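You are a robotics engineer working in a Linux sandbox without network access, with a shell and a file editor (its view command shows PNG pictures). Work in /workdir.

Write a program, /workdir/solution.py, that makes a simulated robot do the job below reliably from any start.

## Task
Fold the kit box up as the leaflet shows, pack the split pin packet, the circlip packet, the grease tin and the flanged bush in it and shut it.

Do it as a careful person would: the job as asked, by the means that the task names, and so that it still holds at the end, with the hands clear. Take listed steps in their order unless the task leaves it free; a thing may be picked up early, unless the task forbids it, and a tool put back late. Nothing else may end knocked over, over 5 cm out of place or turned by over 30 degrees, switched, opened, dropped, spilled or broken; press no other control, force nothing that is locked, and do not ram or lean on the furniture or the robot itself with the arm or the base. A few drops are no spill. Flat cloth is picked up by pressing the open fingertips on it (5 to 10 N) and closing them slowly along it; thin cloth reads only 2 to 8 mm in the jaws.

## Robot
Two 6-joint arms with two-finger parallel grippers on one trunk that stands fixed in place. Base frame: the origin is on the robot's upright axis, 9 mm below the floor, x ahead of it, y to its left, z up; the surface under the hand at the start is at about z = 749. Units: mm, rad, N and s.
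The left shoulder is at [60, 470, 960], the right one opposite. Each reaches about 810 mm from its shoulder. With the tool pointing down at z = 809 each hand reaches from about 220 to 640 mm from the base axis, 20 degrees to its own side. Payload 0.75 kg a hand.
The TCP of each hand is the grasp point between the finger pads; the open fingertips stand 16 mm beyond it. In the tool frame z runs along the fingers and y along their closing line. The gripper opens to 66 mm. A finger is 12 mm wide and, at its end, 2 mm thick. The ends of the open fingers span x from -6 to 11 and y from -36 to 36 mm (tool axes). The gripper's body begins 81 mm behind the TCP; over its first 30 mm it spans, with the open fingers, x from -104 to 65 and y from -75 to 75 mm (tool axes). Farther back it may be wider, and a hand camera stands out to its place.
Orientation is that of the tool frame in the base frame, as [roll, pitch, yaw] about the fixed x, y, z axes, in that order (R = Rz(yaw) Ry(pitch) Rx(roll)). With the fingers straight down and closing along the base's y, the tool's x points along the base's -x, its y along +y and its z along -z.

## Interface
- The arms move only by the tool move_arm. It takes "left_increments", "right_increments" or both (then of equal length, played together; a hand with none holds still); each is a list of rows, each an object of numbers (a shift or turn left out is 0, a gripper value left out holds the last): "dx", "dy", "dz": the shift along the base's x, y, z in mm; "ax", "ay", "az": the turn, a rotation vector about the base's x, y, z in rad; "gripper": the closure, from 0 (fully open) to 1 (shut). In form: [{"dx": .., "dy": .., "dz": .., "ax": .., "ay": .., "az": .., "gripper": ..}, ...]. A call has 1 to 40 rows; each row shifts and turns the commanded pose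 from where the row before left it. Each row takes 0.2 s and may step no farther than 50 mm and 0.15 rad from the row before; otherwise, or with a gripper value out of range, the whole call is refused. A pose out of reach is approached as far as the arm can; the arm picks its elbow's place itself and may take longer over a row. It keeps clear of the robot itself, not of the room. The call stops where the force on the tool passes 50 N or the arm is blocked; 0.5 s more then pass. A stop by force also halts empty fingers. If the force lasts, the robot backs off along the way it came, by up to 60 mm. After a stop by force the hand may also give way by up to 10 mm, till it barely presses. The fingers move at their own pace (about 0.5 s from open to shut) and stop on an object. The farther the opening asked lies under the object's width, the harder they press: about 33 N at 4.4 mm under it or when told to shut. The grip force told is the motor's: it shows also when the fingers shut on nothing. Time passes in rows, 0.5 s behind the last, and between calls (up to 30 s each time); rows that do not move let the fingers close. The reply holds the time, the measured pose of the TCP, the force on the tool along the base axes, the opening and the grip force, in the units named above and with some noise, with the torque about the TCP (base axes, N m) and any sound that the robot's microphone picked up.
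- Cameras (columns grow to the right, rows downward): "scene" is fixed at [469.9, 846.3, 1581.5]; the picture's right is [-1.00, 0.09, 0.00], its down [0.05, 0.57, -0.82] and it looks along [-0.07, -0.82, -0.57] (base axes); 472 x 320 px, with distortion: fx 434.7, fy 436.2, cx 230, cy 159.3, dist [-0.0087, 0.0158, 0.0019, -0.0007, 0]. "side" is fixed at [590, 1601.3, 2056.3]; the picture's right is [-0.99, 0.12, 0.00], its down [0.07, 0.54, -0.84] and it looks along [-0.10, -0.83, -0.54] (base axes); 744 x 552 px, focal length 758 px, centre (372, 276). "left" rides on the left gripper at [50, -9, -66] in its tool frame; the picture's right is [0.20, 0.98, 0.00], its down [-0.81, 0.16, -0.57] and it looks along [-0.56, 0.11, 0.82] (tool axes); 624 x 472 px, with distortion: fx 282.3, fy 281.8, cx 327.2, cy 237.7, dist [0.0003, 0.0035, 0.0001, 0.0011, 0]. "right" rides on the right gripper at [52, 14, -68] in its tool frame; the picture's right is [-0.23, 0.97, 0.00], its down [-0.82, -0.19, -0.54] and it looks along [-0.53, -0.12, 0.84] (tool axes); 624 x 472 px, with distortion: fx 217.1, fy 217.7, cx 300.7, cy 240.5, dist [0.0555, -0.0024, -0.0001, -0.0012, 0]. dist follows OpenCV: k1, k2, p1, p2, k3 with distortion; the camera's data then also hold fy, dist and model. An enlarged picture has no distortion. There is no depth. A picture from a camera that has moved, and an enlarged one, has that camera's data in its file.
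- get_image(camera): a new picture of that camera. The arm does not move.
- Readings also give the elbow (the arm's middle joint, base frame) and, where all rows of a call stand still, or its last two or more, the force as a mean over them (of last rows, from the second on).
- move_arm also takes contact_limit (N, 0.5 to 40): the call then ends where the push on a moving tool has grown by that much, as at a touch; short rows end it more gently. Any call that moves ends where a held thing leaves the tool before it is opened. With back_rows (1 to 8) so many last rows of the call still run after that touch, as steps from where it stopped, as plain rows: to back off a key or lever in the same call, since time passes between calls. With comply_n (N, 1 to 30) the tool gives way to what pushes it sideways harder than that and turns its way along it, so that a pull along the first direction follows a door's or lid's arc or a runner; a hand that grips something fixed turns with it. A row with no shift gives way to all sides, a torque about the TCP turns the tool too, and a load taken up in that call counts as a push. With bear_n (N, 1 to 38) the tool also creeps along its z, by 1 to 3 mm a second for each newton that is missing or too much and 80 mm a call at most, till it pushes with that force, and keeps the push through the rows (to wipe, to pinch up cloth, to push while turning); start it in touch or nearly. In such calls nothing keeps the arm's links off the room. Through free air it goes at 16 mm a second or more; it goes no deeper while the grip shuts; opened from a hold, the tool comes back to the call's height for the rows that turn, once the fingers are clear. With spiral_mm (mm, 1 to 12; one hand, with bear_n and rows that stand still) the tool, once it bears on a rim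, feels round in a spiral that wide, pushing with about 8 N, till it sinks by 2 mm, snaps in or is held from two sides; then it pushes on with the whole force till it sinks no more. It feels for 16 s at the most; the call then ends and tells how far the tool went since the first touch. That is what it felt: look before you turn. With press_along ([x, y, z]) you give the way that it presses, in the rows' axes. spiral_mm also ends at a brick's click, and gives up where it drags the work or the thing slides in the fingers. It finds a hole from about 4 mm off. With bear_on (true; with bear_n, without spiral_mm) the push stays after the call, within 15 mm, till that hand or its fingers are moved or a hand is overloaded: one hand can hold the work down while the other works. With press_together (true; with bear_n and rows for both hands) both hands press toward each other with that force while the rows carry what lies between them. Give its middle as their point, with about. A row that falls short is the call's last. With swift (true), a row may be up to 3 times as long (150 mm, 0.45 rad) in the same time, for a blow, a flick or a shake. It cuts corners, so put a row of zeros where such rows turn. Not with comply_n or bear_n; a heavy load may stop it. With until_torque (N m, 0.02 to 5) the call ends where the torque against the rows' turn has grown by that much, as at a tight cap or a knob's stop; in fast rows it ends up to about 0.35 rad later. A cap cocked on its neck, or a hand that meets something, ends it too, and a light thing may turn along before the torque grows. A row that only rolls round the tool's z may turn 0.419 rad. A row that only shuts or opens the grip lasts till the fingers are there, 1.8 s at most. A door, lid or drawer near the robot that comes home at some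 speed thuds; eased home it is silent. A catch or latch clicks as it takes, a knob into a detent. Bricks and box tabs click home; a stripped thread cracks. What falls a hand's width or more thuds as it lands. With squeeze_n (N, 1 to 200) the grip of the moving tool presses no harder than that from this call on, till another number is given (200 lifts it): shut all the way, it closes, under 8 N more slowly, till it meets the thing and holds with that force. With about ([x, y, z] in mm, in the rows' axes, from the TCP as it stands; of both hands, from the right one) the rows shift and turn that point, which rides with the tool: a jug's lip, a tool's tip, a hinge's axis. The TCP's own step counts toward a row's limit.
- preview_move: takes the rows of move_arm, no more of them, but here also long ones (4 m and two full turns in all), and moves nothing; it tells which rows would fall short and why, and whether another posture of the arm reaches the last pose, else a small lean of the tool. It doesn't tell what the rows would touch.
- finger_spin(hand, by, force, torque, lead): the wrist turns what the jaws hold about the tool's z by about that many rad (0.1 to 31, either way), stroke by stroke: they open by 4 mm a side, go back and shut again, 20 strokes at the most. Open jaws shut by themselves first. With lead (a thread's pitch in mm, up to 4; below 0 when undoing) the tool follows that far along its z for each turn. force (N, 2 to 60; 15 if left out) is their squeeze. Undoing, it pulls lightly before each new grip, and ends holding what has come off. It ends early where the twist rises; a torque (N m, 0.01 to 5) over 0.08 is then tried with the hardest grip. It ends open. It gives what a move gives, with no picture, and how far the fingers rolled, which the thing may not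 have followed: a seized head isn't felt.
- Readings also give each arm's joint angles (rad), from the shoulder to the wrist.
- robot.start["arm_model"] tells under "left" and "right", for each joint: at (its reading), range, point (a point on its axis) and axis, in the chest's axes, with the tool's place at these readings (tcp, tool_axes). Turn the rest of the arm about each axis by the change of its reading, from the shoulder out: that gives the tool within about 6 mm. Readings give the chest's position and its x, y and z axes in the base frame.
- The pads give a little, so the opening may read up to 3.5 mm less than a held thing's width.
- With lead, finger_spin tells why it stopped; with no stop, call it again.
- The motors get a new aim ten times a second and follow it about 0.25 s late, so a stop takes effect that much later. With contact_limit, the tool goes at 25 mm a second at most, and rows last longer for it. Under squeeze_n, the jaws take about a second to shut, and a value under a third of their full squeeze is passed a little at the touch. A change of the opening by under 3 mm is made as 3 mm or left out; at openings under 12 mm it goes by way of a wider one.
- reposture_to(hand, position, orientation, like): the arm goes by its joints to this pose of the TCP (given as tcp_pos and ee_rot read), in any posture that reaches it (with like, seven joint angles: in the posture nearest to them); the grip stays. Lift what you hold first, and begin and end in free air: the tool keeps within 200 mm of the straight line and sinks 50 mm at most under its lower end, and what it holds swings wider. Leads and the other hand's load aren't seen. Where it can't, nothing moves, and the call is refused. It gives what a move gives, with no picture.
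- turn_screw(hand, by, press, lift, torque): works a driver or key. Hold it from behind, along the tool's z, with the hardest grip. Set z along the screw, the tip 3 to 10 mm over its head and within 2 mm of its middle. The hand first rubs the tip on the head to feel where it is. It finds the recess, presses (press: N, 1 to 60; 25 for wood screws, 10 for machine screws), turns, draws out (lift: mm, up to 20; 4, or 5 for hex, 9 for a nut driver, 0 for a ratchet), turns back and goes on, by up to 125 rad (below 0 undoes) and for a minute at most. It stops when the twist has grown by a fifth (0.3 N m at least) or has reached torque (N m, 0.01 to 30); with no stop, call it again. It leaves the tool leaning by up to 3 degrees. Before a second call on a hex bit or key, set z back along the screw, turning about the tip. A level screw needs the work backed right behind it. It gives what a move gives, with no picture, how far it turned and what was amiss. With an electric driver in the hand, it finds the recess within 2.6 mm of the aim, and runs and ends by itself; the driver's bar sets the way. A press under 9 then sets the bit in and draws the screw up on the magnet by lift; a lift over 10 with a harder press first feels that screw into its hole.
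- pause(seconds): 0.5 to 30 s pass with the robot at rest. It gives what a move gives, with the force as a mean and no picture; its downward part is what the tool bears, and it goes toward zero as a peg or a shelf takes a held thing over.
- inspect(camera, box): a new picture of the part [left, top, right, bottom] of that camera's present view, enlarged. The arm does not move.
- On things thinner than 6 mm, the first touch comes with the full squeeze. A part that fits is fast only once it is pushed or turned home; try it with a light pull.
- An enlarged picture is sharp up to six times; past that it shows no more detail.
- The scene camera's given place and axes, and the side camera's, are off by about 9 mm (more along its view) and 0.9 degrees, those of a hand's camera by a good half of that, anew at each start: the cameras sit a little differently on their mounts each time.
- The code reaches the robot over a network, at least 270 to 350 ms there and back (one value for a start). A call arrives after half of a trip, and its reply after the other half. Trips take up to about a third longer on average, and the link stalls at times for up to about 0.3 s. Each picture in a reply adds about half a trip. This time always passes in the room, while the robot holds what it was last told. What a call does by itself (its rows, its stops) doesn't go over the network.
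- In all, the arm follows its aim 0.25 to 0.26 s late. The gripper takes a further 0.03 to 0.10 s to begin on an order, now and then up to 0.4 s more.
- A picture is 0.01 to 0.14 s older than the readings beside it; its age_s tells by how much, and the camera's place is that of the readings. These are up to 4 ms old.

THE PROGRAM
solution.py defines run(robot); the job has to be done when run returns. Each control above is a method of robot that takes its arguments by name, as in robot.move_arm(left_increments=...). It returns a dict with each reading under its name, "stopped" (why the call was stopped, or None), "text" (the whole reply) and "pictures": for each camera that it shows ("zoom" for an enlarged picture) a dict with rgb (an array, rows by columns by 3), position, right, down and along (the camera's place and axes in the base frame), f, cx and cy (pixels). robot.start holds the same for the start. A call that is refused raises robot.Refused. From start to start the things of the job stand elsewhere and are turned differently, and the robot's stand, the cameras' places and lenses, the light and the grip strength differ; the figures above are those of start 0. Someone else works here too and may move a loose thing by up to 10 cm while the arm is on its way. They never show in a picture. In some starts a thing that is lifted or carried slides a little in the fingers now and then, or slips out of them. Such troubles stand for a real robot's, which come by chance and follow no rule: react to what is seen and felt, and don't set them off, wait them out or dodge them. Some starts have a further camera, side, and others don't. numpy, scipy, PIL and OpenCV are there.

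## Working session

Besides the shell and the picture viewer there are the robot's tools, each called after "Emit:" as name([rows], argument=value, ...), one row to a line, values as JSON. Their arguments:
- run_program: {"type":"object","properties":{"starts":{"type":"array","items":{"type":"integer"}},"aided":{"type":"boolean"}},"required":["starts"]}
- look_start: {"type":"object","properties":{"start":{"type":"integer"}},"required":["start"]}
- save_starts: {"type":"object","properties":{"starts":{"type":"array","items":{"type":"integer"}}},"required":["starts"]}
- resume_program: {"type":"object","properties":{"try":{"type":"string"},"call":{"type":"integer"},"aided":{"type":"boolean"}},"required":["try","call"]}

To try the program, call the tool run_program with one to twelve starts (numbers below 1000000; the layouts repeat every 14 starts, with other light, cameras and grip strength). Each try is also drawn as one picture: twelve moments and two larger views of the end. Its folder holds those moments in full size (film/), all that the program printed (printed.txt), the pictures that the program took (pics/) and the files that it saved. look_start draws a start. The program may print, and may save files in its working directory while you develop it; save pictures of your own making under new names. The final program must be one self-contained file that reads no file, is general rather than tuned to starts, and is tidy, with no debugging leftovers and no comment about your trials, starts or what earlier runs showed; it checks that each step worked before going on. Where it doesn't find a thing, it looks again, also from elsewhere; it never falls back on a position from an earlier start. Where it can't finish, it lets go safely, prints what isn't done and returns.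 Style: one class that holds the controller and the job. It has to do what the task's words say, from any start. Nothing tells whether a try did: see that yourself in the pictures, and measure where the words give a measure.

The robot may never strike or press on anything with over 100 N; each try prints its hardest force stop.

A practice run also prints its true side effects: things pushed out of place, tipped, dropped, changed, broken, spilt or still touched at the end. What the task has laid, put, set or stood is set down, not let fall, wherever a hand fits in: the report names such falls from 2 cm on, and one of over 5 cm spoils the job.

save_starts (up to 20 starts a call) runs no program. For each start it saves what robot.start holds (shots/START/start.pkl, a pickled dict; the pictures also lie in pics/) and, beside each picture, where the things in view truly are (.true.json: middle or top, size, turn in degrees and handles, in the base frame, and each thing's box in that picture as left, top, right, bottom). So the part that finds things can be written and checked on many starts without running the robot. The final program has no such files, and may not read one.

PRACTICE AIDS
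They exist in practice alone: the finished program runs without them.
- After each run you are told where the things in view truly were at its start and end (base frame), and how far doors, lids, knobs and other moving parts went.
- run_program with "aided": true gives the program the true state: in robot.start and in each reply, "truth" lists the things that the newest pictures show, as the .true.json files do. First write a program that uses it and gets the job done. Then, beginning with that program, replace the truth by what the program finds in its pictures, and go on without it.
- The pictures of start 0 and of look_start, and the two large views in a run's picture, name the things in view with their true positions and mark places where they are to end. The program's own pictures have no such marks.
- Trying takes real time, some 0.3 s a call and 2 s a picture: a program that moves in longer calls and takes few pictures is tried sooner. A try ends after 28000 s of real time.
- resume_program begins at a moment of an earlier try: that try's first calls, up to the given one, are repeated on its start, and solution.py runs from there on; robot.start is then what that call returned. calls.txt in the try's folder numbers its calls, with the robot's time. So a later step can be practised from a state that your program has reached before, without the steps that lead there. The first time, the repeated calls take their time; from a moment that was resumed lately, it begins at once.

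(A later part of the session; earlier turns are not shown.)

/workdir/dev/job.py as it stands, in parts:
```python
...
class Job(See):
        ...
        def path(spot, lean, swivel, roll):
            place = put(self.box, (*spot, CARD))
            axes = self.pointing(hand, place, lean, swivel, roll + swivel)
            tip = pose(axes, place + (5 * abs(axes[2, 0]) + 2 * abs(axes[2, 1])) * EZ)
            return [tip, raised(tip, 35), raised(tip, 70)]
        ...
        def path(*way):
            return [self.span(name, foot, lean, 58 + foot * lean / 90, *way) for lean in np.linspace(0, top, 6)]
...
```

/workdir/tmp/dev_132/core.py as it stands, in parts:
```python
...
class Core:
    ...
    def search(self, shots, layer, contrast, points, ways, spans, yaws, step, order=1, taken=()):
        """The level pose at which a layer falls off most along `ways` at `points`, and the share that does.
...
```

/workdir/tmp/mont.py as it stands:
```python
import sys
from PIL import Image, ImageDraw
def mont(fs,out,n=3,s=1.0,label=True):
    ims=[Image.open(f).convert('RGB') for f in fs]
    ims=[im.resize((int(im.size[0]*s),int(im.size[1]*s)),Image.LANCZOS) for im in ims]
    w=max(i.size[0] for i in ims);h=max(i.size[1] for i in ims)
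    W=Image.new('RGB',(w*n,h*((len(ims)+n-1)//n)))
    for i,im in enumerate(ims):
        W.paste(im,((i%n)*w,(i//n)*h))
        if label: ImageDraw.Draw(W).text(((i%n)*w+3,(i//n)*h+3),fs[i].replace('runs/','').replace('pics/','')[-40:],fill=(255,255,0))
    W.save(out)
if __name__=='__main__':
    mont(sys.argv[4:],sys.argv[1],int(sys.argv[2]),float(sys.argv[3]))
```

View /workdir/runs/132_start343/film.png

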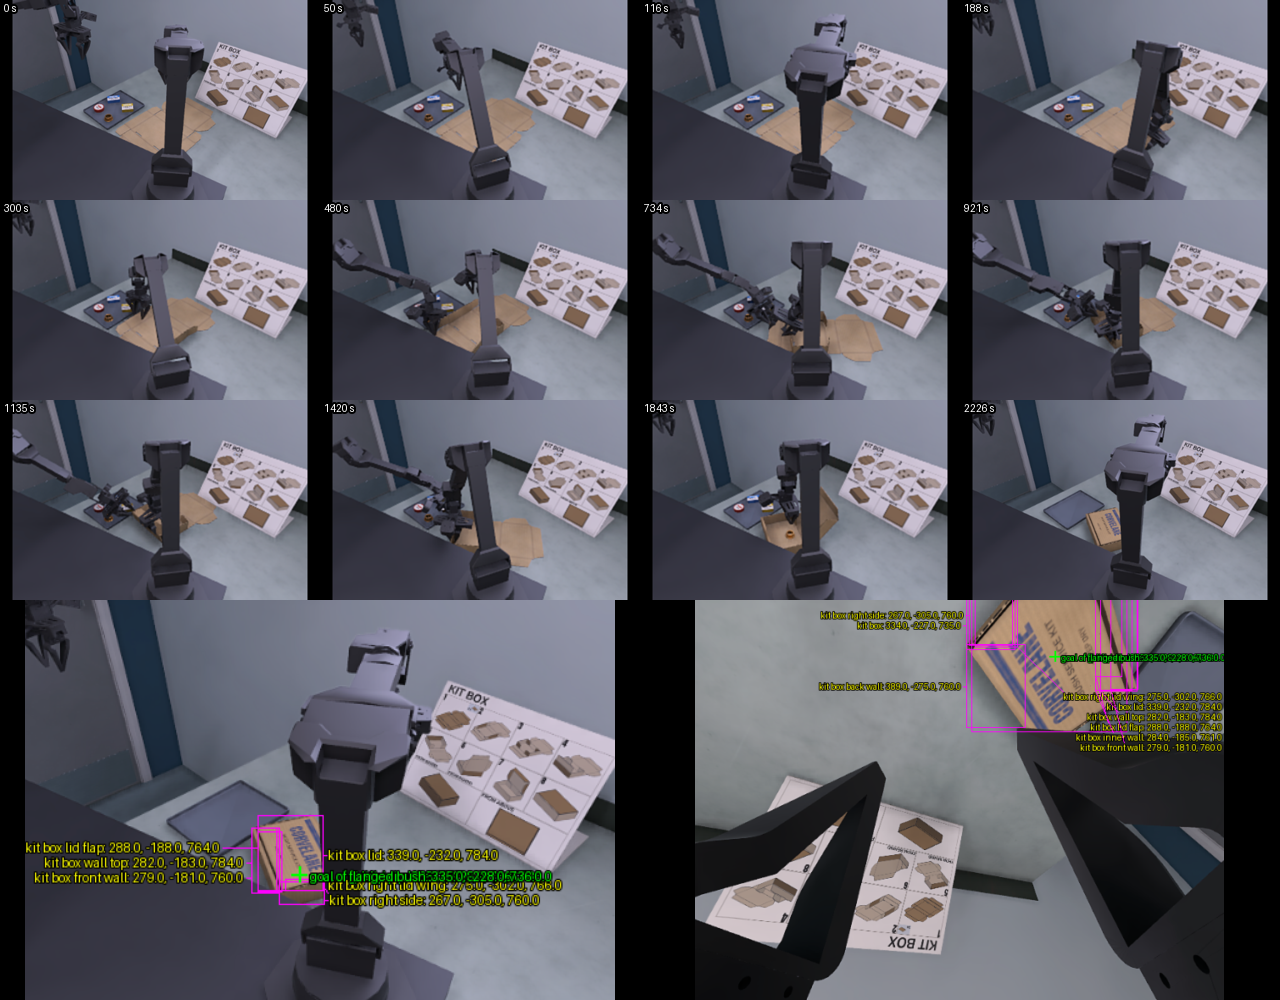

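```bash
cd /workdir; cat > tmp/endpics.py <<'EOF'
import sys,glob,os,re
sys.path.insert(0,'/workdir/tmp')
from mont import mont
run=sys.argv[1];A=[];B=[]
for d in sorted(glob.glob(f'runs/{run}_start*')):
    ps=sorted(((int(os.path.basename(f).split('_')[0]),f) for f in glob.glob(d+'/pics/*.png')))
    nums={n for n,f in ps}
    lone=[f for n,f in ps if re.search('_(left|right)',f) and n-1 not in nums and n+1 not in nums]
    hand=[f for n,f in ps if '_right' in f]
    B.append(hand[-1]);A.append([f for f in lone if int(os.path.basename(f).split('_')[0])<ps[-1][0]-55][-1])
mont(A,'tmp/A.png',4,.62);mont(B,'tmp/B.png',4,.62)
EOF
python tmp/endpics.py 132
```

```text
(no output)
```

View /workdir/tmp/A.png

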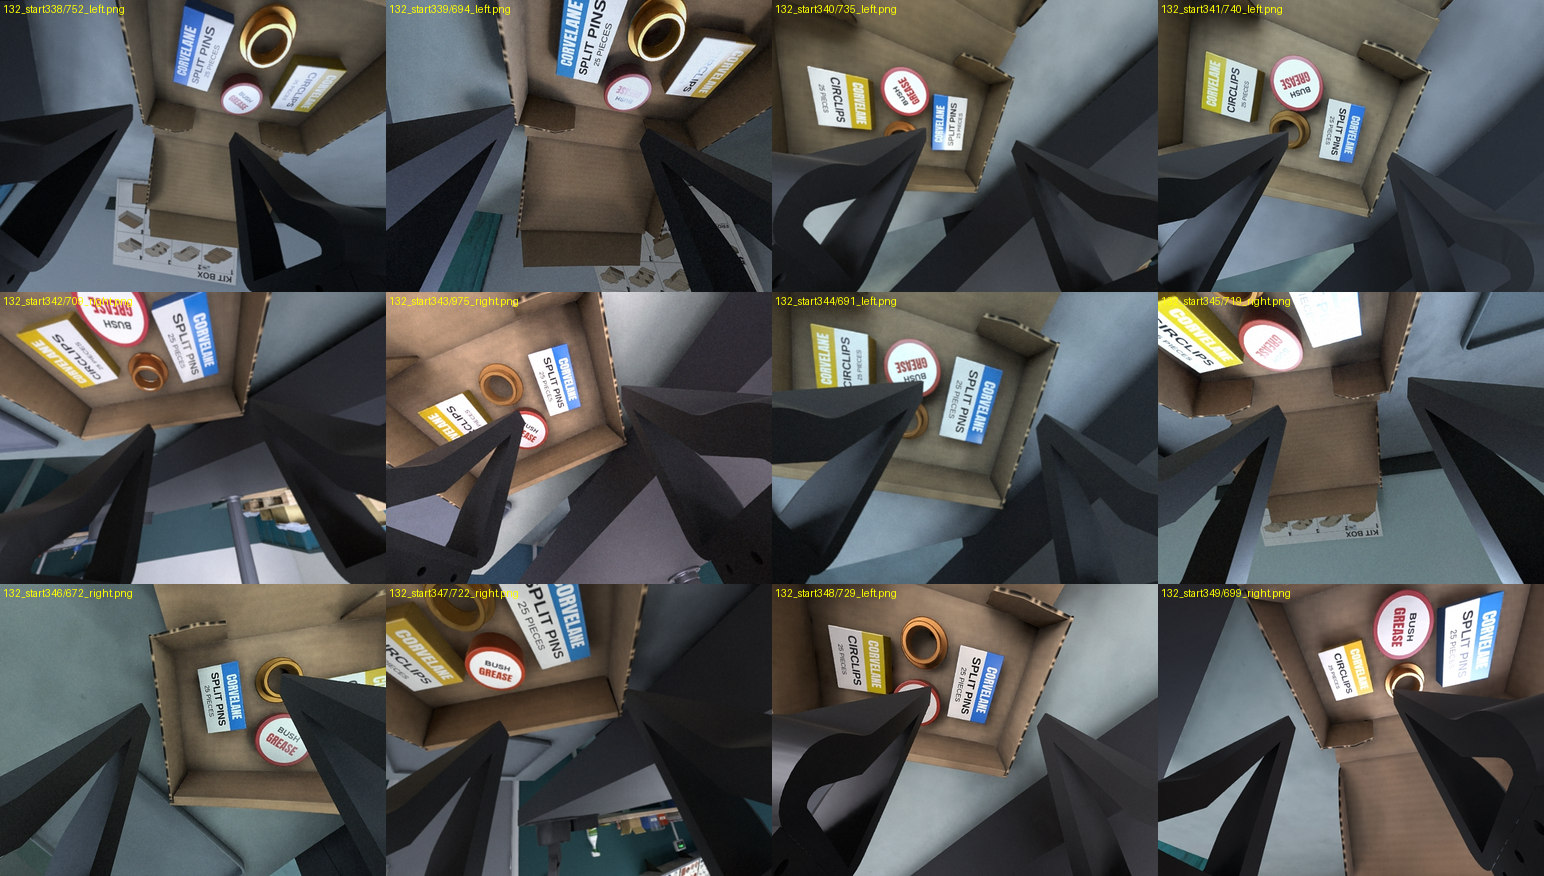

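View /workdir/tmp/B.png

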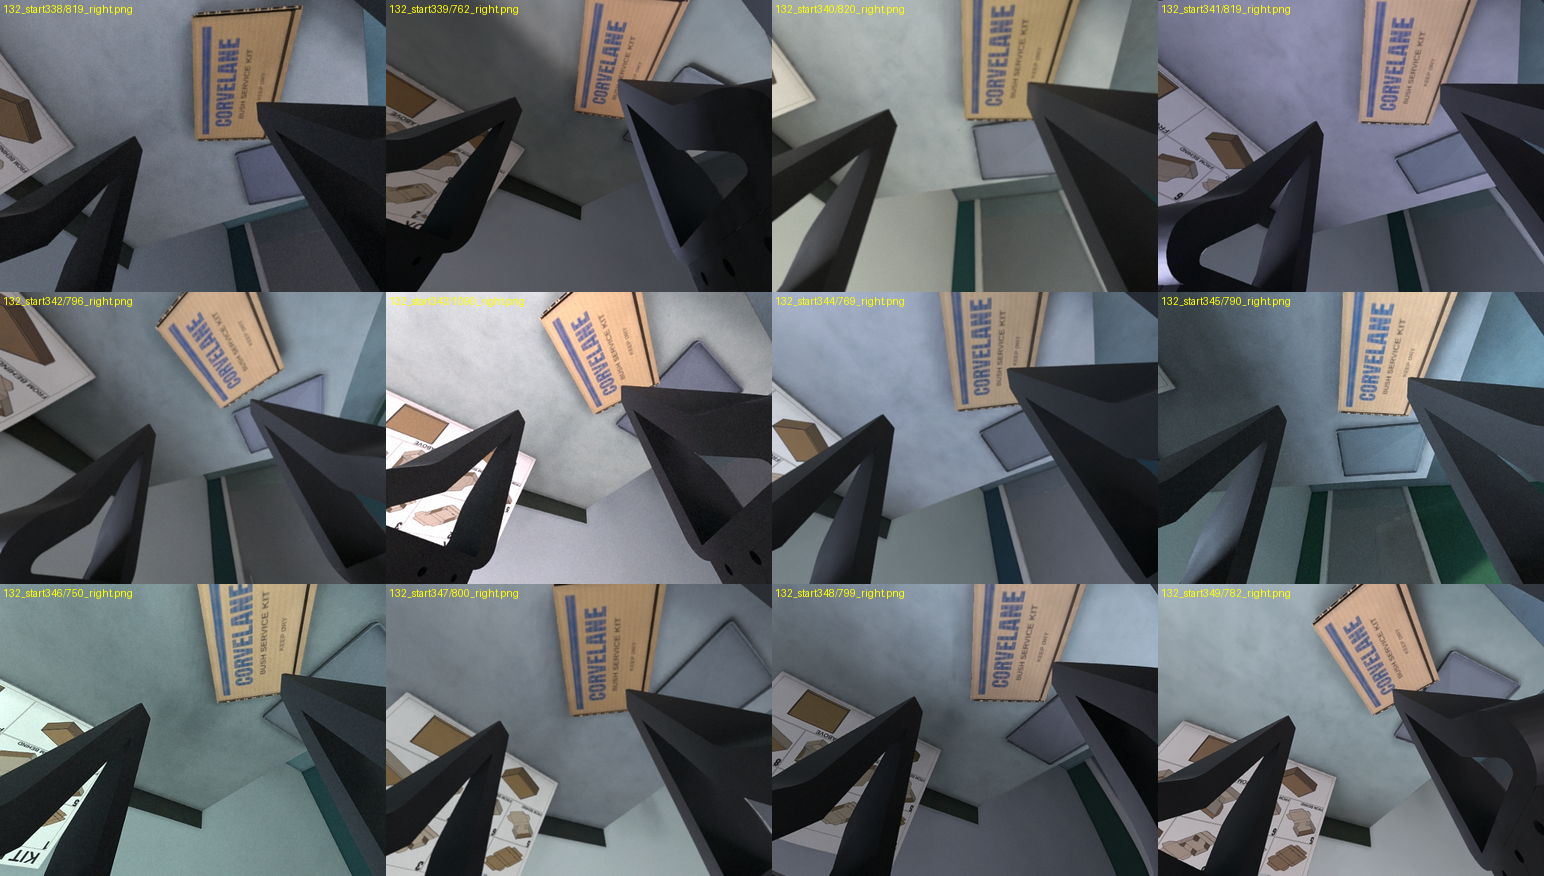

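```bash
cd /workdir; cmp solution.py tmp/sol_132.py && echo same; grep -n "#" solution.py | grep -v "# -----" | cut -c1-130; grep -n "print(" solution.py; grep -n -i "start [0-9]\|run [0-9]\|trial\|debug\|pickle\|truth" solution.py
```

```text
same
85:# The arms. Joint angles are mirrored for the left arm so that both share one model.
91:GIVE = np.array([18, 4, 4, 40, 15, 40]) * 1e-3         # rad per N m
92:TIP = pose(place=(4.2, 0, 16))                         # the fingertips in the tool frame
104:# The blank, in its own frame: x to the right, y toward the lid, z up from the bench.
105:# Each panel: its parent, a point on its crease, the crease's axis and its outline.
107:BENCH = 742.0                                          # a first guess; the cameras measure it
158:# The other things on the bench, and the shapes that the card springs into.
159:TRAY = np.array([93.0, 112.0, 13.0])                   # half its sides along the rim, and the rim's height
161:LEAFLET = np.array([210.0, 155.0, 265.0])              # half its width, and its top edge from its foot
187:# The job.
191:AMPLE = 18                                             # more room than this counts for no more
192:HOOK = 44                                              # the opening with which the hook's way is planned
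197:# Ways to catch a flat edge, for pads that grip better or worse: lean, squeeze, share of the push, pull.
199:SLOTS = (0, 32), (0, -23), (-54, 5), (54, 5)           # places in the box: two round parts, two packets
241:    squeeze = 200                           # the limit of the grip, in N
242:    dry = False                             # a rehearsal, in which the robot does not move
243:    clicked = False                         # the tabs were heard to click home
244:    fast = ()                               # the creases that no longer move
245:    creased = ()                            # the panels that have been folded up once
246:    peak = {}                               # the angle at which each of them was left
247:    things = NOTHING                        # points on the tray and the leaflet
248:    spare = AMPLE                           # the least room that the planned moves leave
249:    attempt = 0                             # how often the present step has been begun before
250:    squared = ()                            # the sides that have been set upright
251:    taken = None                            # the part last grasped
259:        self.zero = {h: np.zeros(6) for h in HANDS}          # true joint angles less the readings
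260:        self.mount = {}                                      # each hand camera in its tool frame
261:        self.aim = {h: pose(place=8 * EZ) @ self.reading(h) for h in HANDS}      # the commanded pose
262:        self.drift = {h: np.zeros(6) for h in HANDS}         # the way each joint last moved
1040:            if rooms[-1] < 30:              # the robot itself keeps clear of the platform by its readings
1457:        if front >= 20 and inner > 40:      # a curled wall is pushed by its face, till its ridge is between the fingers
1951:                print(f'survey: {error}')
2321:                    print(f'letting go: {error}')
2356:                print(f'{tries[-1]}: {error}')
2371:            print(error)
2372:        print('Not done: ' + ', '.join(left) if left else 'The box is folded, packed and shut.')
```

Emit:
run_program(starts=[350,351,352,353,354,355,356,357,358,359,360,361])

```text
start 350: the program ran to its end; ended at 1559 s after 692 calls; force stops 0; side effects: none; picture: runs/133_start350/film.png
truly, at the start (base frame, mm): kit box middle [269.0, -138.0, 750.0], turned -136.0 degrees; split pin packet middle [563.0, -13.0, 761.0], turned -57.0 degrees; kit box inside top [270.0, -139.0, 752.0], turned -136.0 degrees; circlip packet middle [510.0, -68.0, 761.0], turned -140.0 degrees; grease tin middle [493.0, 52.0, 761.0], turned -48.0 degrees; flanged bush middle [419.0, 29.0, 762.0], turned 90.0 degrees; kit box back wall middle [336.0, -207.0, 750.0], turned to -0.0 degrees (shut 90.0, open 0.0); kit box lid middle [399.0, -273.0, 750.0], turned to 0.0 degrees (shut 90.0, open 0.0); kit box left back ear middle [426.0, -120.0, 750.0], turned to 0.0 degrees (shut 90.0, open 0.0); kit box left lid wing middle [484.0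, -195.0, 750.0], turned to 0.0 degrees (shut 90.0, open 0.0); kit box left side middle [360.0, -51.0, 750.0], turned to 0.0 degrees (shut 90.0, open 0.0); kit box left front ear middle [292.0, 20.0, 750.0], turned to -0.0 degrees (shut 90.0, open 0.0); kit box right back ear middle [244.0, -294.0, 750.0], turned to 0.0 degrees (shut 90.0, open 0.0); kit box lid flap middle [458.0, -336.0, 750.0], turned to 0.0 degrees (shut 90.0, open 0.0); kit box right lid wing middle [317.0, -355.0, 750.0], turned to 0.0 degrees (shut 90.0, open 0.0); kit box right side middle [178.0, -225.0, 750.0], turned to 0.0 degrees (shut 90.0, open 0.0)
truly, at the end (base frame, mm): kit box middle [335.0, -134.0, 750.0], turned -139.0 degrees; split pin packet middle [378.0, -105.0, 760.0], turned -50.0 degrees; kit box inside top [336.0, -135.0, 752.0], turned -139.0 degrees; circlip packet middle [295.0, -174.0, 760.0], turned -43.0 degrees; grease tin middle [320.0, -125.0, 760.0], turned 23.0 degrees; flanged bush middle [357.0, -160.0, 761.0], turned -34.0 degrees; kit box right back ear middle [324.0, -234.0, 775.0], turned to 89.4 degrees (shut 90.0, open 0.0); kit box right lid wing middle [267.0, -198.0, 781.0], turned to 99.0 degrees (shut 90.0, open 0.0); kit box back wall middle [383.0, -188.0, 775.0], turned to 87.4 degrees (shut 90.0, open 0.0); kit box right side middle [258.0, -200.0, 775.0], turned to 89.4 degrees (shut 90.0, open 0.0); kit box leaflet middle [430.0, -637.0, 881.0], turned -147.0 degrees; kit box lid middle [340.0, -139.0, 799.0], turned to 92.5 degrees (shut 90.0, open 0.0); kit box left back ear middle [436.0, -136.0, 775.0], turned to 89.4 degrees (shut 90.0, open 0.0); kit box wall top middle [290.0, -82.0, 799.0], turned to 90.6 degrees (shut 90.0,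 open 0.0); kit box lid flap middle [296.0, -88.0, 779.0], turned to 87.1 degrees (shut 90.0, open 0.0); kit box inner wall middle [293.0, -85.0, 775.0], turned to 88.6 degrees (shut 90.0, open 0.0)
truly, parts that move: kit box back wall turns from 90 (shut) to 0 (open) degrees: -0 at the start, -0.8 to 90.5 on the way, 87.4 at the end; kit box lid turns from 90 (shut) to 0 (open) degrees: 0 at the start, -1 to 92.5 on the way, 92.5 at the end; kit box left back ear turns from 90 (shut) to 0 (open) degrees: 0 at the start, -17.5 to 137.7 on the way, 89.4 at the end; kit box left lid wing turns from 90 (shut) to 0 (open) degrees: 0 at the start, 0 to 172 on the way, 100.2 at the end; kit box left side turns from 90 (shut) to 0 (open) degrees: 0 at the start, 0 to 144.2 on the way, 89.4 at the end; kit box left front ear turns from 90 (shut) to 0 (open) degrees: -0 at the start, -17.2 to 136.6 on the way, 89.6 at the end; kit box right back ear turns from 90 (shut) to 0 (open) degrees: 0 at the start, -23.8 to 137.3 on the way, 89.4 at the end; kit box lid flap turns from 90 (shut) to 0 (open) degrees: 0 at the start, 0 to 109.2 on the way, 87.1 at the end
The box is folded, packed and shut.

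start 351: the program ran to its end; ended at 1691 s after 802 calls; force stops 0; side effects: none; picture: runs/133_start351/film.png
truly, at the start (base frame, mm): kit box middle [300.0, -205.0, 748.0], turned -140.0 degrees; split pin packet middle [506.0, 13.0, 759.0], turned 25.0 degrees; kit box inside top [301.0, -207.0, 749.0], turned -140.0 degrees; circlip packet middle [454.0, -49.0, 759.0], turned 122.0 degrees; grease tin middle [459.0, 66.0, 759.0], turned -58.0 degrees; flanged bush middle [370.0, 21.0, 758.0], turned 106.0 degrees; kit box left front ear middle [334.0, -50.0, 748.0], turned to -0.0 degrees (shut 90.0, open 0.0); service kit tray middle [453.0, 21.0, 753.0], turned -146.0 degrees; kit box back wall middle [362.0, -279.0, 748.0], turned to -0.0 degrees (shut 90.0, open 0.0); kit box lid middle [420.0, -349.0, 748.0], turned to 0.0 degrees (shut 90.0, open 0.0); kit box left lid wing middle [511.0, -277.0, 748.0], turned to 0.0 degrees (shut 90.0, open 0.0); kit box left back ear middle [458.0, -198.0, 748.0], turned to 0.0 degrees (shut 90.0, open 0.0); kit box lid flap middle [476.0, -415.0, 748.0], turned to 0.0 degrees (shut 90.0, open 0.0); kit box left side middle [397.0, -124.0, 748.0], turned to 0.0 degrees (shut 90.0, open 0.0); kit box right lid wing middle [334.0, -425.0, 748.0], turned to 0.0 degrees (shut 90.0, open 0.0); kit box right back ear middle [265.0, -360.0, 748.0], turned to 0.0 degrees (shut 90.0, open 0.0)
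truly, at the end (base frame, mm): kit box middle [331.0, -181.0, 748.0], turned -145.0 degrees; split pin packet middle [293.0, -220.0, 758.0], turned 132.0 degrees; kit box inside top [332.0, -183.0, 749.0], turned -145.0 degrees; circlip packet middle [380.0, -162.0, 759.0], turned 125.0 degrees; grease tin middle [318.0, -165.0, 758.0], turned 18.0 degrees; flanged bush middle [348.0, -208.0, 758.0], turned 18.0 degrees; kit box right back ear middle [310.0, -280.0, 773.0], turned to 89.4 degrees (shut 90.0, open 0.0); kit box back wall middle [373.0, -241.0, 772.0], turned to 87.4 degrees (shut 90.0, open 0.0); kit box lid middle [335.0, -187.0, 797.0], turned to 92.0 degrees (shut 90.0, open 0.0); kit box right lid wing middle [257.0, -239.0, 779.0], turned to 99.0 degrees (shut 90.0, open 0.0); kit box right side middle [248.0, -240.0, 772.0], turned to 89.3 degrees (shut 90.0, open 0.0); kit box left back ear middle [431.0, -194.0, 773.0], turned to 89.4 degrees (shut 90.0, open 0.0); kit box wall top middle [292.0, -125.0, 797.0], turned to 89.5 degrees (shut 90.0, open 0.0); kit box right front ear middle [232.0, -167.0, 773.0], turned to 89.6 degrees (shut 90.0, open 0.0); kit box lid flap middle [296.0, -132.0, 778.0], turned to 87.5 degrees (shut 90.0, open 0.0); kit box left lid wing middle [410.0, -130.0, 779.0], turned to 100.2 degrees (shut 90.0, open 0.0)
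truly, parts that move: kit box left front ear turns from 90 (shut) to 0 (open) degrees: -0 at the start, -25.1 to 136.5 on the way, 89.6 at the end; kit box back wall turns from 90 (shut) to 0 (open) degrees: -0 at the start, -0.2 to 90.5 on the way, 87.4 at the end; kit box lid turns from 90 (shut) to 0 (open) degrees: 0 at the start, -0.8 to 92 on the way, 92 at the end; kit box left lid wing turns from 90 (shut) to 0 (open) degrees: 0 at the start, 0 to 172 on the way, 100.2 at the end; kit box left back ear turns from 90 (shut) to 0 (open) degrees: 0 at the start, -25.4 to 137.9 on the way, 89.4 at the end; kit box lid flap turns from 90 (shut) to 0 (open) degrees: 0 at the start, 0 to 106 on the way, 87.5 at the end; kit box left side turns from 90 (shut) to 0 (open) degrees: 0 at the start, 0 to 147 on the way, 89.3 at the end; kit box right lid wing turns from 90 (shut) to 0 (open) degrees: 0 at the start, 0 to 172 on the way, 99 at the end
pack part 3 of 4: the right hand has no hold
The box is folded, packed and shut.

start 352: the program ran to its end; ended at 1727 s after 804 calls; force stops 0; side effects: none; picture: runs/133_start352/film.png
truly, at the start (base frame, mm): kit box middle [290.0, -85.0, 749.0], turned -145.0 degrees; split pin packet middle [536.0, 150.0, 761.0], turned 52.0 degrees; kit box inside top [291.0, -86.0, 751.0], turned -145.0 degrees; circlip packet middle [494.0, 91.0, 761.0], turned -48.0 degrees; grease tin middle [477.0, 223.0, 760.0], turned 92.0 degrees; flanged bush middle [405.0, 114.0, 760.0], turned 146.0 degrees; kit box front wall middle [234.0, -6.0, 749.0], turned to -0.0 degrees (shut 90.0, open 0.0); kit box back wall middle [345.0, -164.0, 749.0], turned to -0.0 degrees (shut 90.0, open 0.0);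 kit box right side middle [186.0, -157.0, 749.0], turned to 0.0 degrees (shut 90.0, open 0.0); kit box wall top middle [218.0, 17.0, 749.0], turned to -0.0 degrees (shut 90.0, open 0.0); kit box left front ear middle [337.0, 67.0, 749.0], turned to -0.0 degrees (shut 90.0, open 0.0); kit box inner wall middle [202.0, 39.0, 749.0], turned to -0.0 degrees (shut 90.0, open 0.0); kit box left side middle [393.0, -12.0, 749.0], turned to 0.0 degrees (shut 90.0, open 0.0); kit box right back ear middle [242.0, -236.0, 749.0], turned to 0.0 degrees (shut 90.0, open 0.0); service kit tray middle [470.0, 144.0, 754.0], turned -133.0 degrees; kit box left back ear middle [448.0, -91.0, 749.0], turned to 0.0 degrees (shut 90.0, open 0.0)
truly, at the end (base frame, mm): kit box middle [333.0, -102.0, 749.0], turned -150.0 degrees; split pin packet middle [290.0, -134.0, 760.0], turned -52.0 degrees; kit box inside top [334.0, -104.0, 751.0], turned -150.0 degrees; circlip packet middle [381.0, -78.0, 760.0], turned -54.0 degrees; grease tin middle [347.0, -129.0, 760.0], turned -30.0 degrees; flanged bush middle [323.0, -83.0, 760.0], turned -140.0 degrees; kit box right back ear middle [302.0, -198.0, 774.0], turned to 89.4 degrees (shut 90.0, open 0.0); kit box back wall middle [369.0, -165.0, 774.0], turned to 87.5 degrees (shut 90.0, open 0.0); kit box leaflet middle [565.0, -568.0, 880.0], turned -135.0 degrees; kit box right lid wing middle [253.0, -152.0, 780.0], turned to 99.8 degrees (shut 90.0, open 0.0); kit box lid middle [336.0, -108.0, 798.0], turned to 92.8 degrees (shut 90.0, open 0.0); kit box right side middle [244.0, -152.0, 774.0], turned to 89.3 degrees (shut 90.0, open 0.0); kit box left back ear middle [431.0, -125.0, 774.0], turned to 89.4 degrees (shut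 90.0, open 0.0); kit box left lid wing middle [416.0, -60.0, 780.0], turned to 100.3 degrees (shut 90.0, open 0.0); kit box wall top middle [299.0, -42.0, 798.0], turned to 89.6 degrees (shut 90.0, open 0.0); kit box lid flap middle [303.0, -50.0, 778.0], turned to 86.9 degrees (shut 90.0, open 0.0)
truly, parts that move: kit box front wall turns from 90 (shut) to 0 (open) degrees: -0 at the start, -0.9 to 91.3 on the way, 89.4 at the end; kit box back wall turns from 90 (shut) to 0 (open) degrees: -0 at the start, -0.8 to 90.5 on the way, 87.5 at the end; kit box right side turns from 90 (shut) to 0 (open) degrees: 0 at the start, 0 to 146.9 on the way, 89.3 at the end; kit box wall top turns from 90 (shut) to 0 (open) degrees: -0 at the start, -0.1 to 97.3 on the way, 89.6 at the end; kit box left front ear turns from 90 (shut) to 0 (open) degrees: -0 at the start, -22.5 to 138.2 on the way, 89.6 at the end; kit box inner wall turns from 90 (shut) to 0 (open) degrees: -0 at the start, -0 to 112.6 on the way, 89.6 at the end; kit box left side turns from 90 (shut) to 0 (open) degrees: 0 at the start, 0 to 146.1 on the way, 89.3 at the end; kit box right back ear turns from 90 (shut) to 0 (open) degrees: 0 at the start, -24.3 to 138.4 on the way, 89.4 at the end
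The box is folded, packed and shut.

start 353: the program ran to its end; ended at 1726 s after 767 calls; force stops 0; side effects: none; picture: runs/133_start353/film.png
truly, at the start (base frame, mm): kit box middle [308.0, -150.0, 736.0], turned -95.0 degrees; split pin packet middle [407.0, 178.0, 747.0], turned 70.0 degrees; kit box inside top [309.0, -150.0, 737.0], turned -95.0 degrees; circlip packet middle [417.0, 73.0, 747.0], turned -16.0 degrees; grease tin middle [333.0, 55.0, 747.0], turned -41.0 degrees; flanged bush middle [296.0, 137.0, 747.0], turned 53.0 degrees; kit box back wall middle [404.0, -158.0, 736.0], turned to -0.0 degrees (shut 90.0, open 0.0); kit box lid middle [494.0, -165.0, 736.0], turned to -0.0 degrees (shut 90.0, open 0.0); kit box left back ear middle [413.0, -32.0, 736.0], turned to 0.0 degrees (shut 90.0, open 0.0); kit box right back ear middle [393.0, -283.0, 736.0], turned to 0.0 degrees (shut 90.0, open 0.0); kit box left side middle [318.0, -24.0, 736.0], turned to 0.0 degrees (shut 90.0, open 0.0); kit box left lid wing middle [507.0, -50.0, 736.0], turned to 0.0 degrees (shut 90.0, open 0.0); kit box right side middle [297.0, -275.0, 736.0], turned to 0.0 degrees (shut 90.0, open 0.0); service kit tray middle [354.0, 123.0, 741.0], turned -80.0 degrees; kit box right lid wing middle [488.0, -280.0, 736.0], turned to 0.0 degrees (shut 90.0, open 0.0); kit box front wall middle [212.0, -142.0, 736.0], turned to -0.0 degrees (shut 90.0, open 0.0)
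truly, at the end (base frame, mm): kit box middle [337.0, -108.0, 736.0], turned -156.0 degrees; split pin packet middle [284.0, -124.0, 746.0], turned 113.0 degrees; kit box inside top [337.0, -109.0, 737.0], turned -156.0 degrees; circlip packet middle [386.0, -82.0, 746.0], turned 113.0 degrees; grease tin middle [339.0, -138.0, 746.0], turned -155.0 degrees; flanged bush middle [327.0, -90.0, 746.0], turned 68.0 degrees; kit box right back ear middle [296.0, -200.0, 761.0], turned to 89.4 degrees (shut 90.0, open 0.0); kit box back wall middle [366.0, -174.0, 760.0], turned to 87.5 degrees (shut 90.0, open 0.0); kit box lid middle [339.0, -114.0, 783.0], turned to 93.7 degrees (shut 90.0, open 0.0); kit box right lid wing middle [252.0, -150.0, 765.0], turned to 99.1 degrees (shut 90.0, open 0.0); kit box left back ear middle [432.0, -141.0, 761.0], turned to 89.4 degrees (shut 90.0, open 0.0); kit box right side middle [244.0, -149.0, 760.0], turned to 89.4 degrees (shut 90.0, open 0.0); kit box left lid wing middle [425.0, -74.0, 765.0], turned to 99.1 degrees (shut 90.0, open 0.0); kit box wall top middle [309.0, -45.0, 785.0], turned to 86.2 degrees (shut 90.0, open 0.0); kit box left side middle [430.0, -67.0, 760.0], turned to 89.4 degrees (shut 90.0, open 0.0); kit box lid flap middle [312.0, -53.0, 762.0], turned to 86.0 degrees (shut 90.0, open 0.0)
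truly, parts that move: kit box back wall turns from 90 (shut) to 0 (open) degrees: -0 at the start, -0.4 to 90.3 on the way, 87.5 at the end; kit box lid turns from 90 (shut) to 0 (open) degrees: -0 at the start, -0.7 to 93.7 on the way, 93.7 at the end; kit box left back ear turns from 90 (shut) to 0 (open) degrees: 0 at the start, -12.9 to 137.9 on the way, 89.4 at the end; kit box right back ear turns from 90 (shut) to 0 (open) degrees: 0 at the start, -27.4 to 137.7 on the way, 89.4 at the end; kit box left side turns from 90 (shut) to 0 (open) degrees: 0 at the start, 0 to 142.2 on the way, 89.4 at the end; kit box left lid wing turns from 90 (shut) to 0 (open) degrees: 0 at the start, 0 to 172 on the way, 99.1 at the end; kit box right side turns from 90 (shut) to 0 (open) degrees: 0 at the start, 0 to 147.5 on the way, 89.4 at the end; kit box right lid wing turns from 90 (shut) to 0 (open) degrees: 0 at the start, 0 to 172 on the way, 99.1 at the end
The box is folded, packed and shut.

start 354: the program ran to its end; ended at 1600 s after 706 calls; force stops 0; side effects: none; picture: runs/133_start354/film.png
truly, at the start (base frame, mm): kit box middle [301.0, -158.0, 740.0], turned -121.0 degrees; split pin packet middle [557.0, 77.0, 751.0], turned 38.0 degrees; kit box inside top [303.0, -159.0, 741.0], turned -121.0 degrees; circlip packet middle [501.0, 16.0, 751.0], turned -132.0 degrees; grease tin middle [454.0, 165.0, 751.0], turned 116.0 degrees; flanged bush middle [426.0, 80.0, 752.0], turned -53.0 degrees; kit box back wall middle [383.0, -208.0, 740.0], turned to -0.0 degrees (shut 90.0, open 0.0); kit box lid middle [461.0, -256.0, 740.0], turned to 0.0 degrees (shut 90.0, open 0.0); kit box left back ear middle [449.0,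 -101.0, 740.0], turned to 0.0 degrees (shut 90.0, open 0.0); kit box right back ear middle [317.0, -316.0, 740.0], turned to 0.0 degrees (shut 90.0, open 0.0); kit box left side middle [367.0, -51.0, 740.0], turned to 0.0 degrees (shut 90.0, open 0.0); kit box right side middle [235.0, -266.0, 740.0], turned to 0.0 degrees (shut 90.0, open 0.0); kit box left lid wing middle [524.0, -159.0, 740.0], turned to 0.0 degrees (shut 90.0, open 0.0); kit box right lid wing middle [403.0, -356.0, 740.0], turned to 0.0 degrees (shut 90.0, open 0.0); kit box front wall middle [219.0, -108.0, 740.0], turned to -0.0 degrees (shut 90.0, open 0.0); kit box lid flap middle [535.0, -301.0, 740.0], turned to 0.0 degrees (shut 90.0, open 0.0)
truly, at the end (base frame, mm): kit box middle [337.0, -102.0, 740.0], turned -149.0 degrees; split pin packet middle [385.0, -77.0, 750.0], turned 115.0 degrees; kit box inside top [338.0, -104.0, 741.0], turned -149.0 degrees; circlip packet middle [293.0, -133.0, 750.0], turned 122.0 degrees; grease tin middle [352.0, -126.0, 750.0], turned -95.0 degrees; flanged bush middle [325.0, -81.0, 751.0], turned 64.0 degrees; kit box right back ear middle [308.0, -199.0, 765.0], turned to 89.4 degrees (shut 90.0, open 0.0); kit box back wall middle [374.0, -165.0, 764.0], turned to 87.4 degrees (shut 90.0, open 0.0); kit box right lid wing middle [258.0, -153.0, 771.0], turned to 99.6 degrees (shut 90.0, open 0.0); kit box lid middle [341.0, -108.0, 789.0], turned to 91.9 degrees (shut 90.0, open 0.0); kit box right side middle [250.0, -154.0, 764.0], turned to 89.2 degrees (shut 90.0, open 0.0); kit box leaflet middle [550.0, -612.0, 871.0], turned -141.0 degrees; kit box left back ear middle [436.0, -123.0, 765.0], turned to 89.4 degrees (shut 90.0,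 open 0.0); kit box right front ear middle [240.0, -80.0, 765.0], turned to 89.6 degrees (shut 90.0, open 0.0); kit box wall top middle [302.0, -43.0, 789.0], turned to 88.5 degrees (shut 90.0, open 0.0); kit box left lid wing middle [420.0, -58.0, 771.0], turned to 100.1 degrees (shut 90.0, open 0.0)
truly, parts that move: kit box back wall turns from 90 (shut) to 0 (open) degrees: -0 at the start, -0.6 to 90 on the way, 87.4 at the end; kit box lid turns from 90 (shut) to 0 (open) degrees: 0 at the start, -0.7 to 91.9 on the way, 91.9 at the end; kit box left back ear turns from 90 (shut) to 0 (open) degrees: 0 at the start, -21.5 to 137.9 on the way, 89.4 at the end; kit box right back ear turns from 90 (shut) to 0 (open) degrees: 0 at the start, -22.2 to 137.7 on the way, 89.4 at the end; kit box left side turns from 90 (shut) to 0 (open) degrees: 0 at the start, 0 to 145.6 on the way, 89.2 at the end; kit box right side turns from 90 (shut) to 0 (open) degrees: 0 at the start, 0 to 145.9 on the way, 89.2 at the end; kit box left lid wing turns from 90 (shut) to 0 (open) degrees: 0 at the start, 0 to 172 on the way, 100.1 at the end; kit box right lid wing turns from 90 (shut) to 0 (open) degrees: 0 at the start, 0 to 172 on the way, 99.6 at the end
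The box is folded, packed and shut.

start 355: the program ran to its end; ended at 1557 s after 723 calls; force stops 0; side effects: none; picture: runs/133_start355/film.png
truly, at the start (base frame, mm): kit box middle [402.0, -78.0, 745.0], turned -121.0 degrees; split pin packet middle [548.0, 155.0, 755.0], turned -171.0 degrees; kit box inside top [403.0, -78.0, 746.0], turned -121.0 degrees; circlip packet middle [515.0, 91.0, 755.0], turned -79.0 degrees; grease tin middle [466.0, 187.0, 755.0], turned -158.0 degrees; flanged bush middle [432.0, 129.0, 756.0], turned -48.0 degrees; kit box front wall middle [319.0, -28.0, 745.0], turned to -0.0 degrees (shut 90.0, open 0.0); kit box wall top middle [295.0, -13.0, 745.0], turned to -0.0 degrees (shut 90.0, open 0.0); kit box right side middle [336.0, -185.0, 745.0], turned to 0.0 degrees (shut 90.0, open 0.0); kit box right front ear middle [253.0, -135.0, 745.0], turned to -0.0 degrees (shut 90.0, open 0.0); kit box inner wall middle [272.0, 1.0, 745.0], turned to -0.0 degrees (shut 90.0, open 0.0); kit box back wall middle [484.0, -128.0, 745.0], turned to -0.0 degrees (shut 90.0, open 0.0); kit box left front ear middle [384.0, 81.0, 745.0], turned to -0.0 degrees (shut 90.0, open 0.0); service kit tray middle [492.0, 156.0, 750.0], turned -121.0 degrees; kit box left side middle [467.0, 30.0, 745.0], turned to 0.0 degrees (shut 90.0, open 0.0); kit box right back ear middle [418.0, -235.0, 745.0], turned to 0.0 degrees (shut 90.0, open 0.0)
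truly, at the end (base frame, mm): kit box middle [337.0, -103.0, 745.0], turned -149.0 degrees; split pin packet middle [289.0, -127.0, 755.0], turned 126.0 degrees; kit box inside top [337.0, -105.0, 746.0], turned -149.0 degrees; circlip packet middle [386.0, -82.0, 755.0], turned -54.0 degrees; grease tin middle [354.0, -131.0, 755.0], turned 68.0 degrees; flanged bush middle [326.0, -84.0, 756.0], turned 14.0 degrees; kit box right back ear middle [307.0, -200.0, 770.0], turned to 89.4 degrees (shut 90.0, open 0.0); kit box back wall middle [374.0, -166.0, 769.0], turned to 87.5 degrees (shut 90.0, open 0.0); kit box right lid wing middle [258.0, -155.0, 775.0], turned to 99.0 degrees (shut 90.0, open 0.0); kit box lid middle [340.0, -110.0, 794.0], turned to 92.7 degrees (shut 90.0, open 0.0); kit box right side middle [249.0, -155.0, 769.0], turned to 89.2 degrees (shut 90.0, open 0.0); kit box left back ear middle [435.0, -125.0, 770.0], turned to 89.4 degrees (shut 90.0, open 0.0); kit box leaflet middle [681.0, -495.0, 876.0], turned -123.0 degrees; kit box wall top middle [302.0, -44.0, 794.0], turned to 88.9 degrees (shut 90.0, open 0.0); kit box left lid wing middle [419.0, -59.0, 775.0], turned to 100.3 degrees (shut 90.0, open 0.0); kit box lid flap middle [306.0, -52.0, 773.0], turned to 87.0 degrees (shut 90.0, open 0.0)
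truly, parts that move: kit box front wall turns from 90 (shut) to 0 (open) degrees: -0 at the start, -0.8 to 91.8 on the way, 89.4 at the end; kit box wall top turns from 90 (shut) to 0 (open) degrees: -0 at the start, -0.1 to 98 on the way, 88.9 at the end; kit box right side turns from 90 (shut) to 0 (open) degrees: 0 at the start, 0 to 144.3 on the way, 89.2 at the end; kit box right front ear turns from 90 (shut) to 0 (open) degrees: -0 at the start, -17.2 to 137.6 on the way, 89.6 at the end; kit box inner wall turns from 90 (shut) to 0 (open) degrees: -0 at the start, -0 to 115.9 on the way, 90.3 at the end; kit box back wall turns from 90 (shut) to 0 (open) degrees: -0 at the start, -0.7 to 90.5 on the way, 87.5 at the end; kit box left front ear turns from 90 (shut) to 0 (open) degrees: -0 at the start, -17.9 to 133.1 on the way, 89.6 at the end; kit box left side turns from 90 (shut) to 0 (open) degrees: 0 at the start, 0 to 144.3 on the way, 89.2 at the end
The box is folded, packed and shut.

start 356: the program ran to its end; ended at 1540 s after 689 calls; force stops 0; side effects: none; picture: runs/133_start356/film.png
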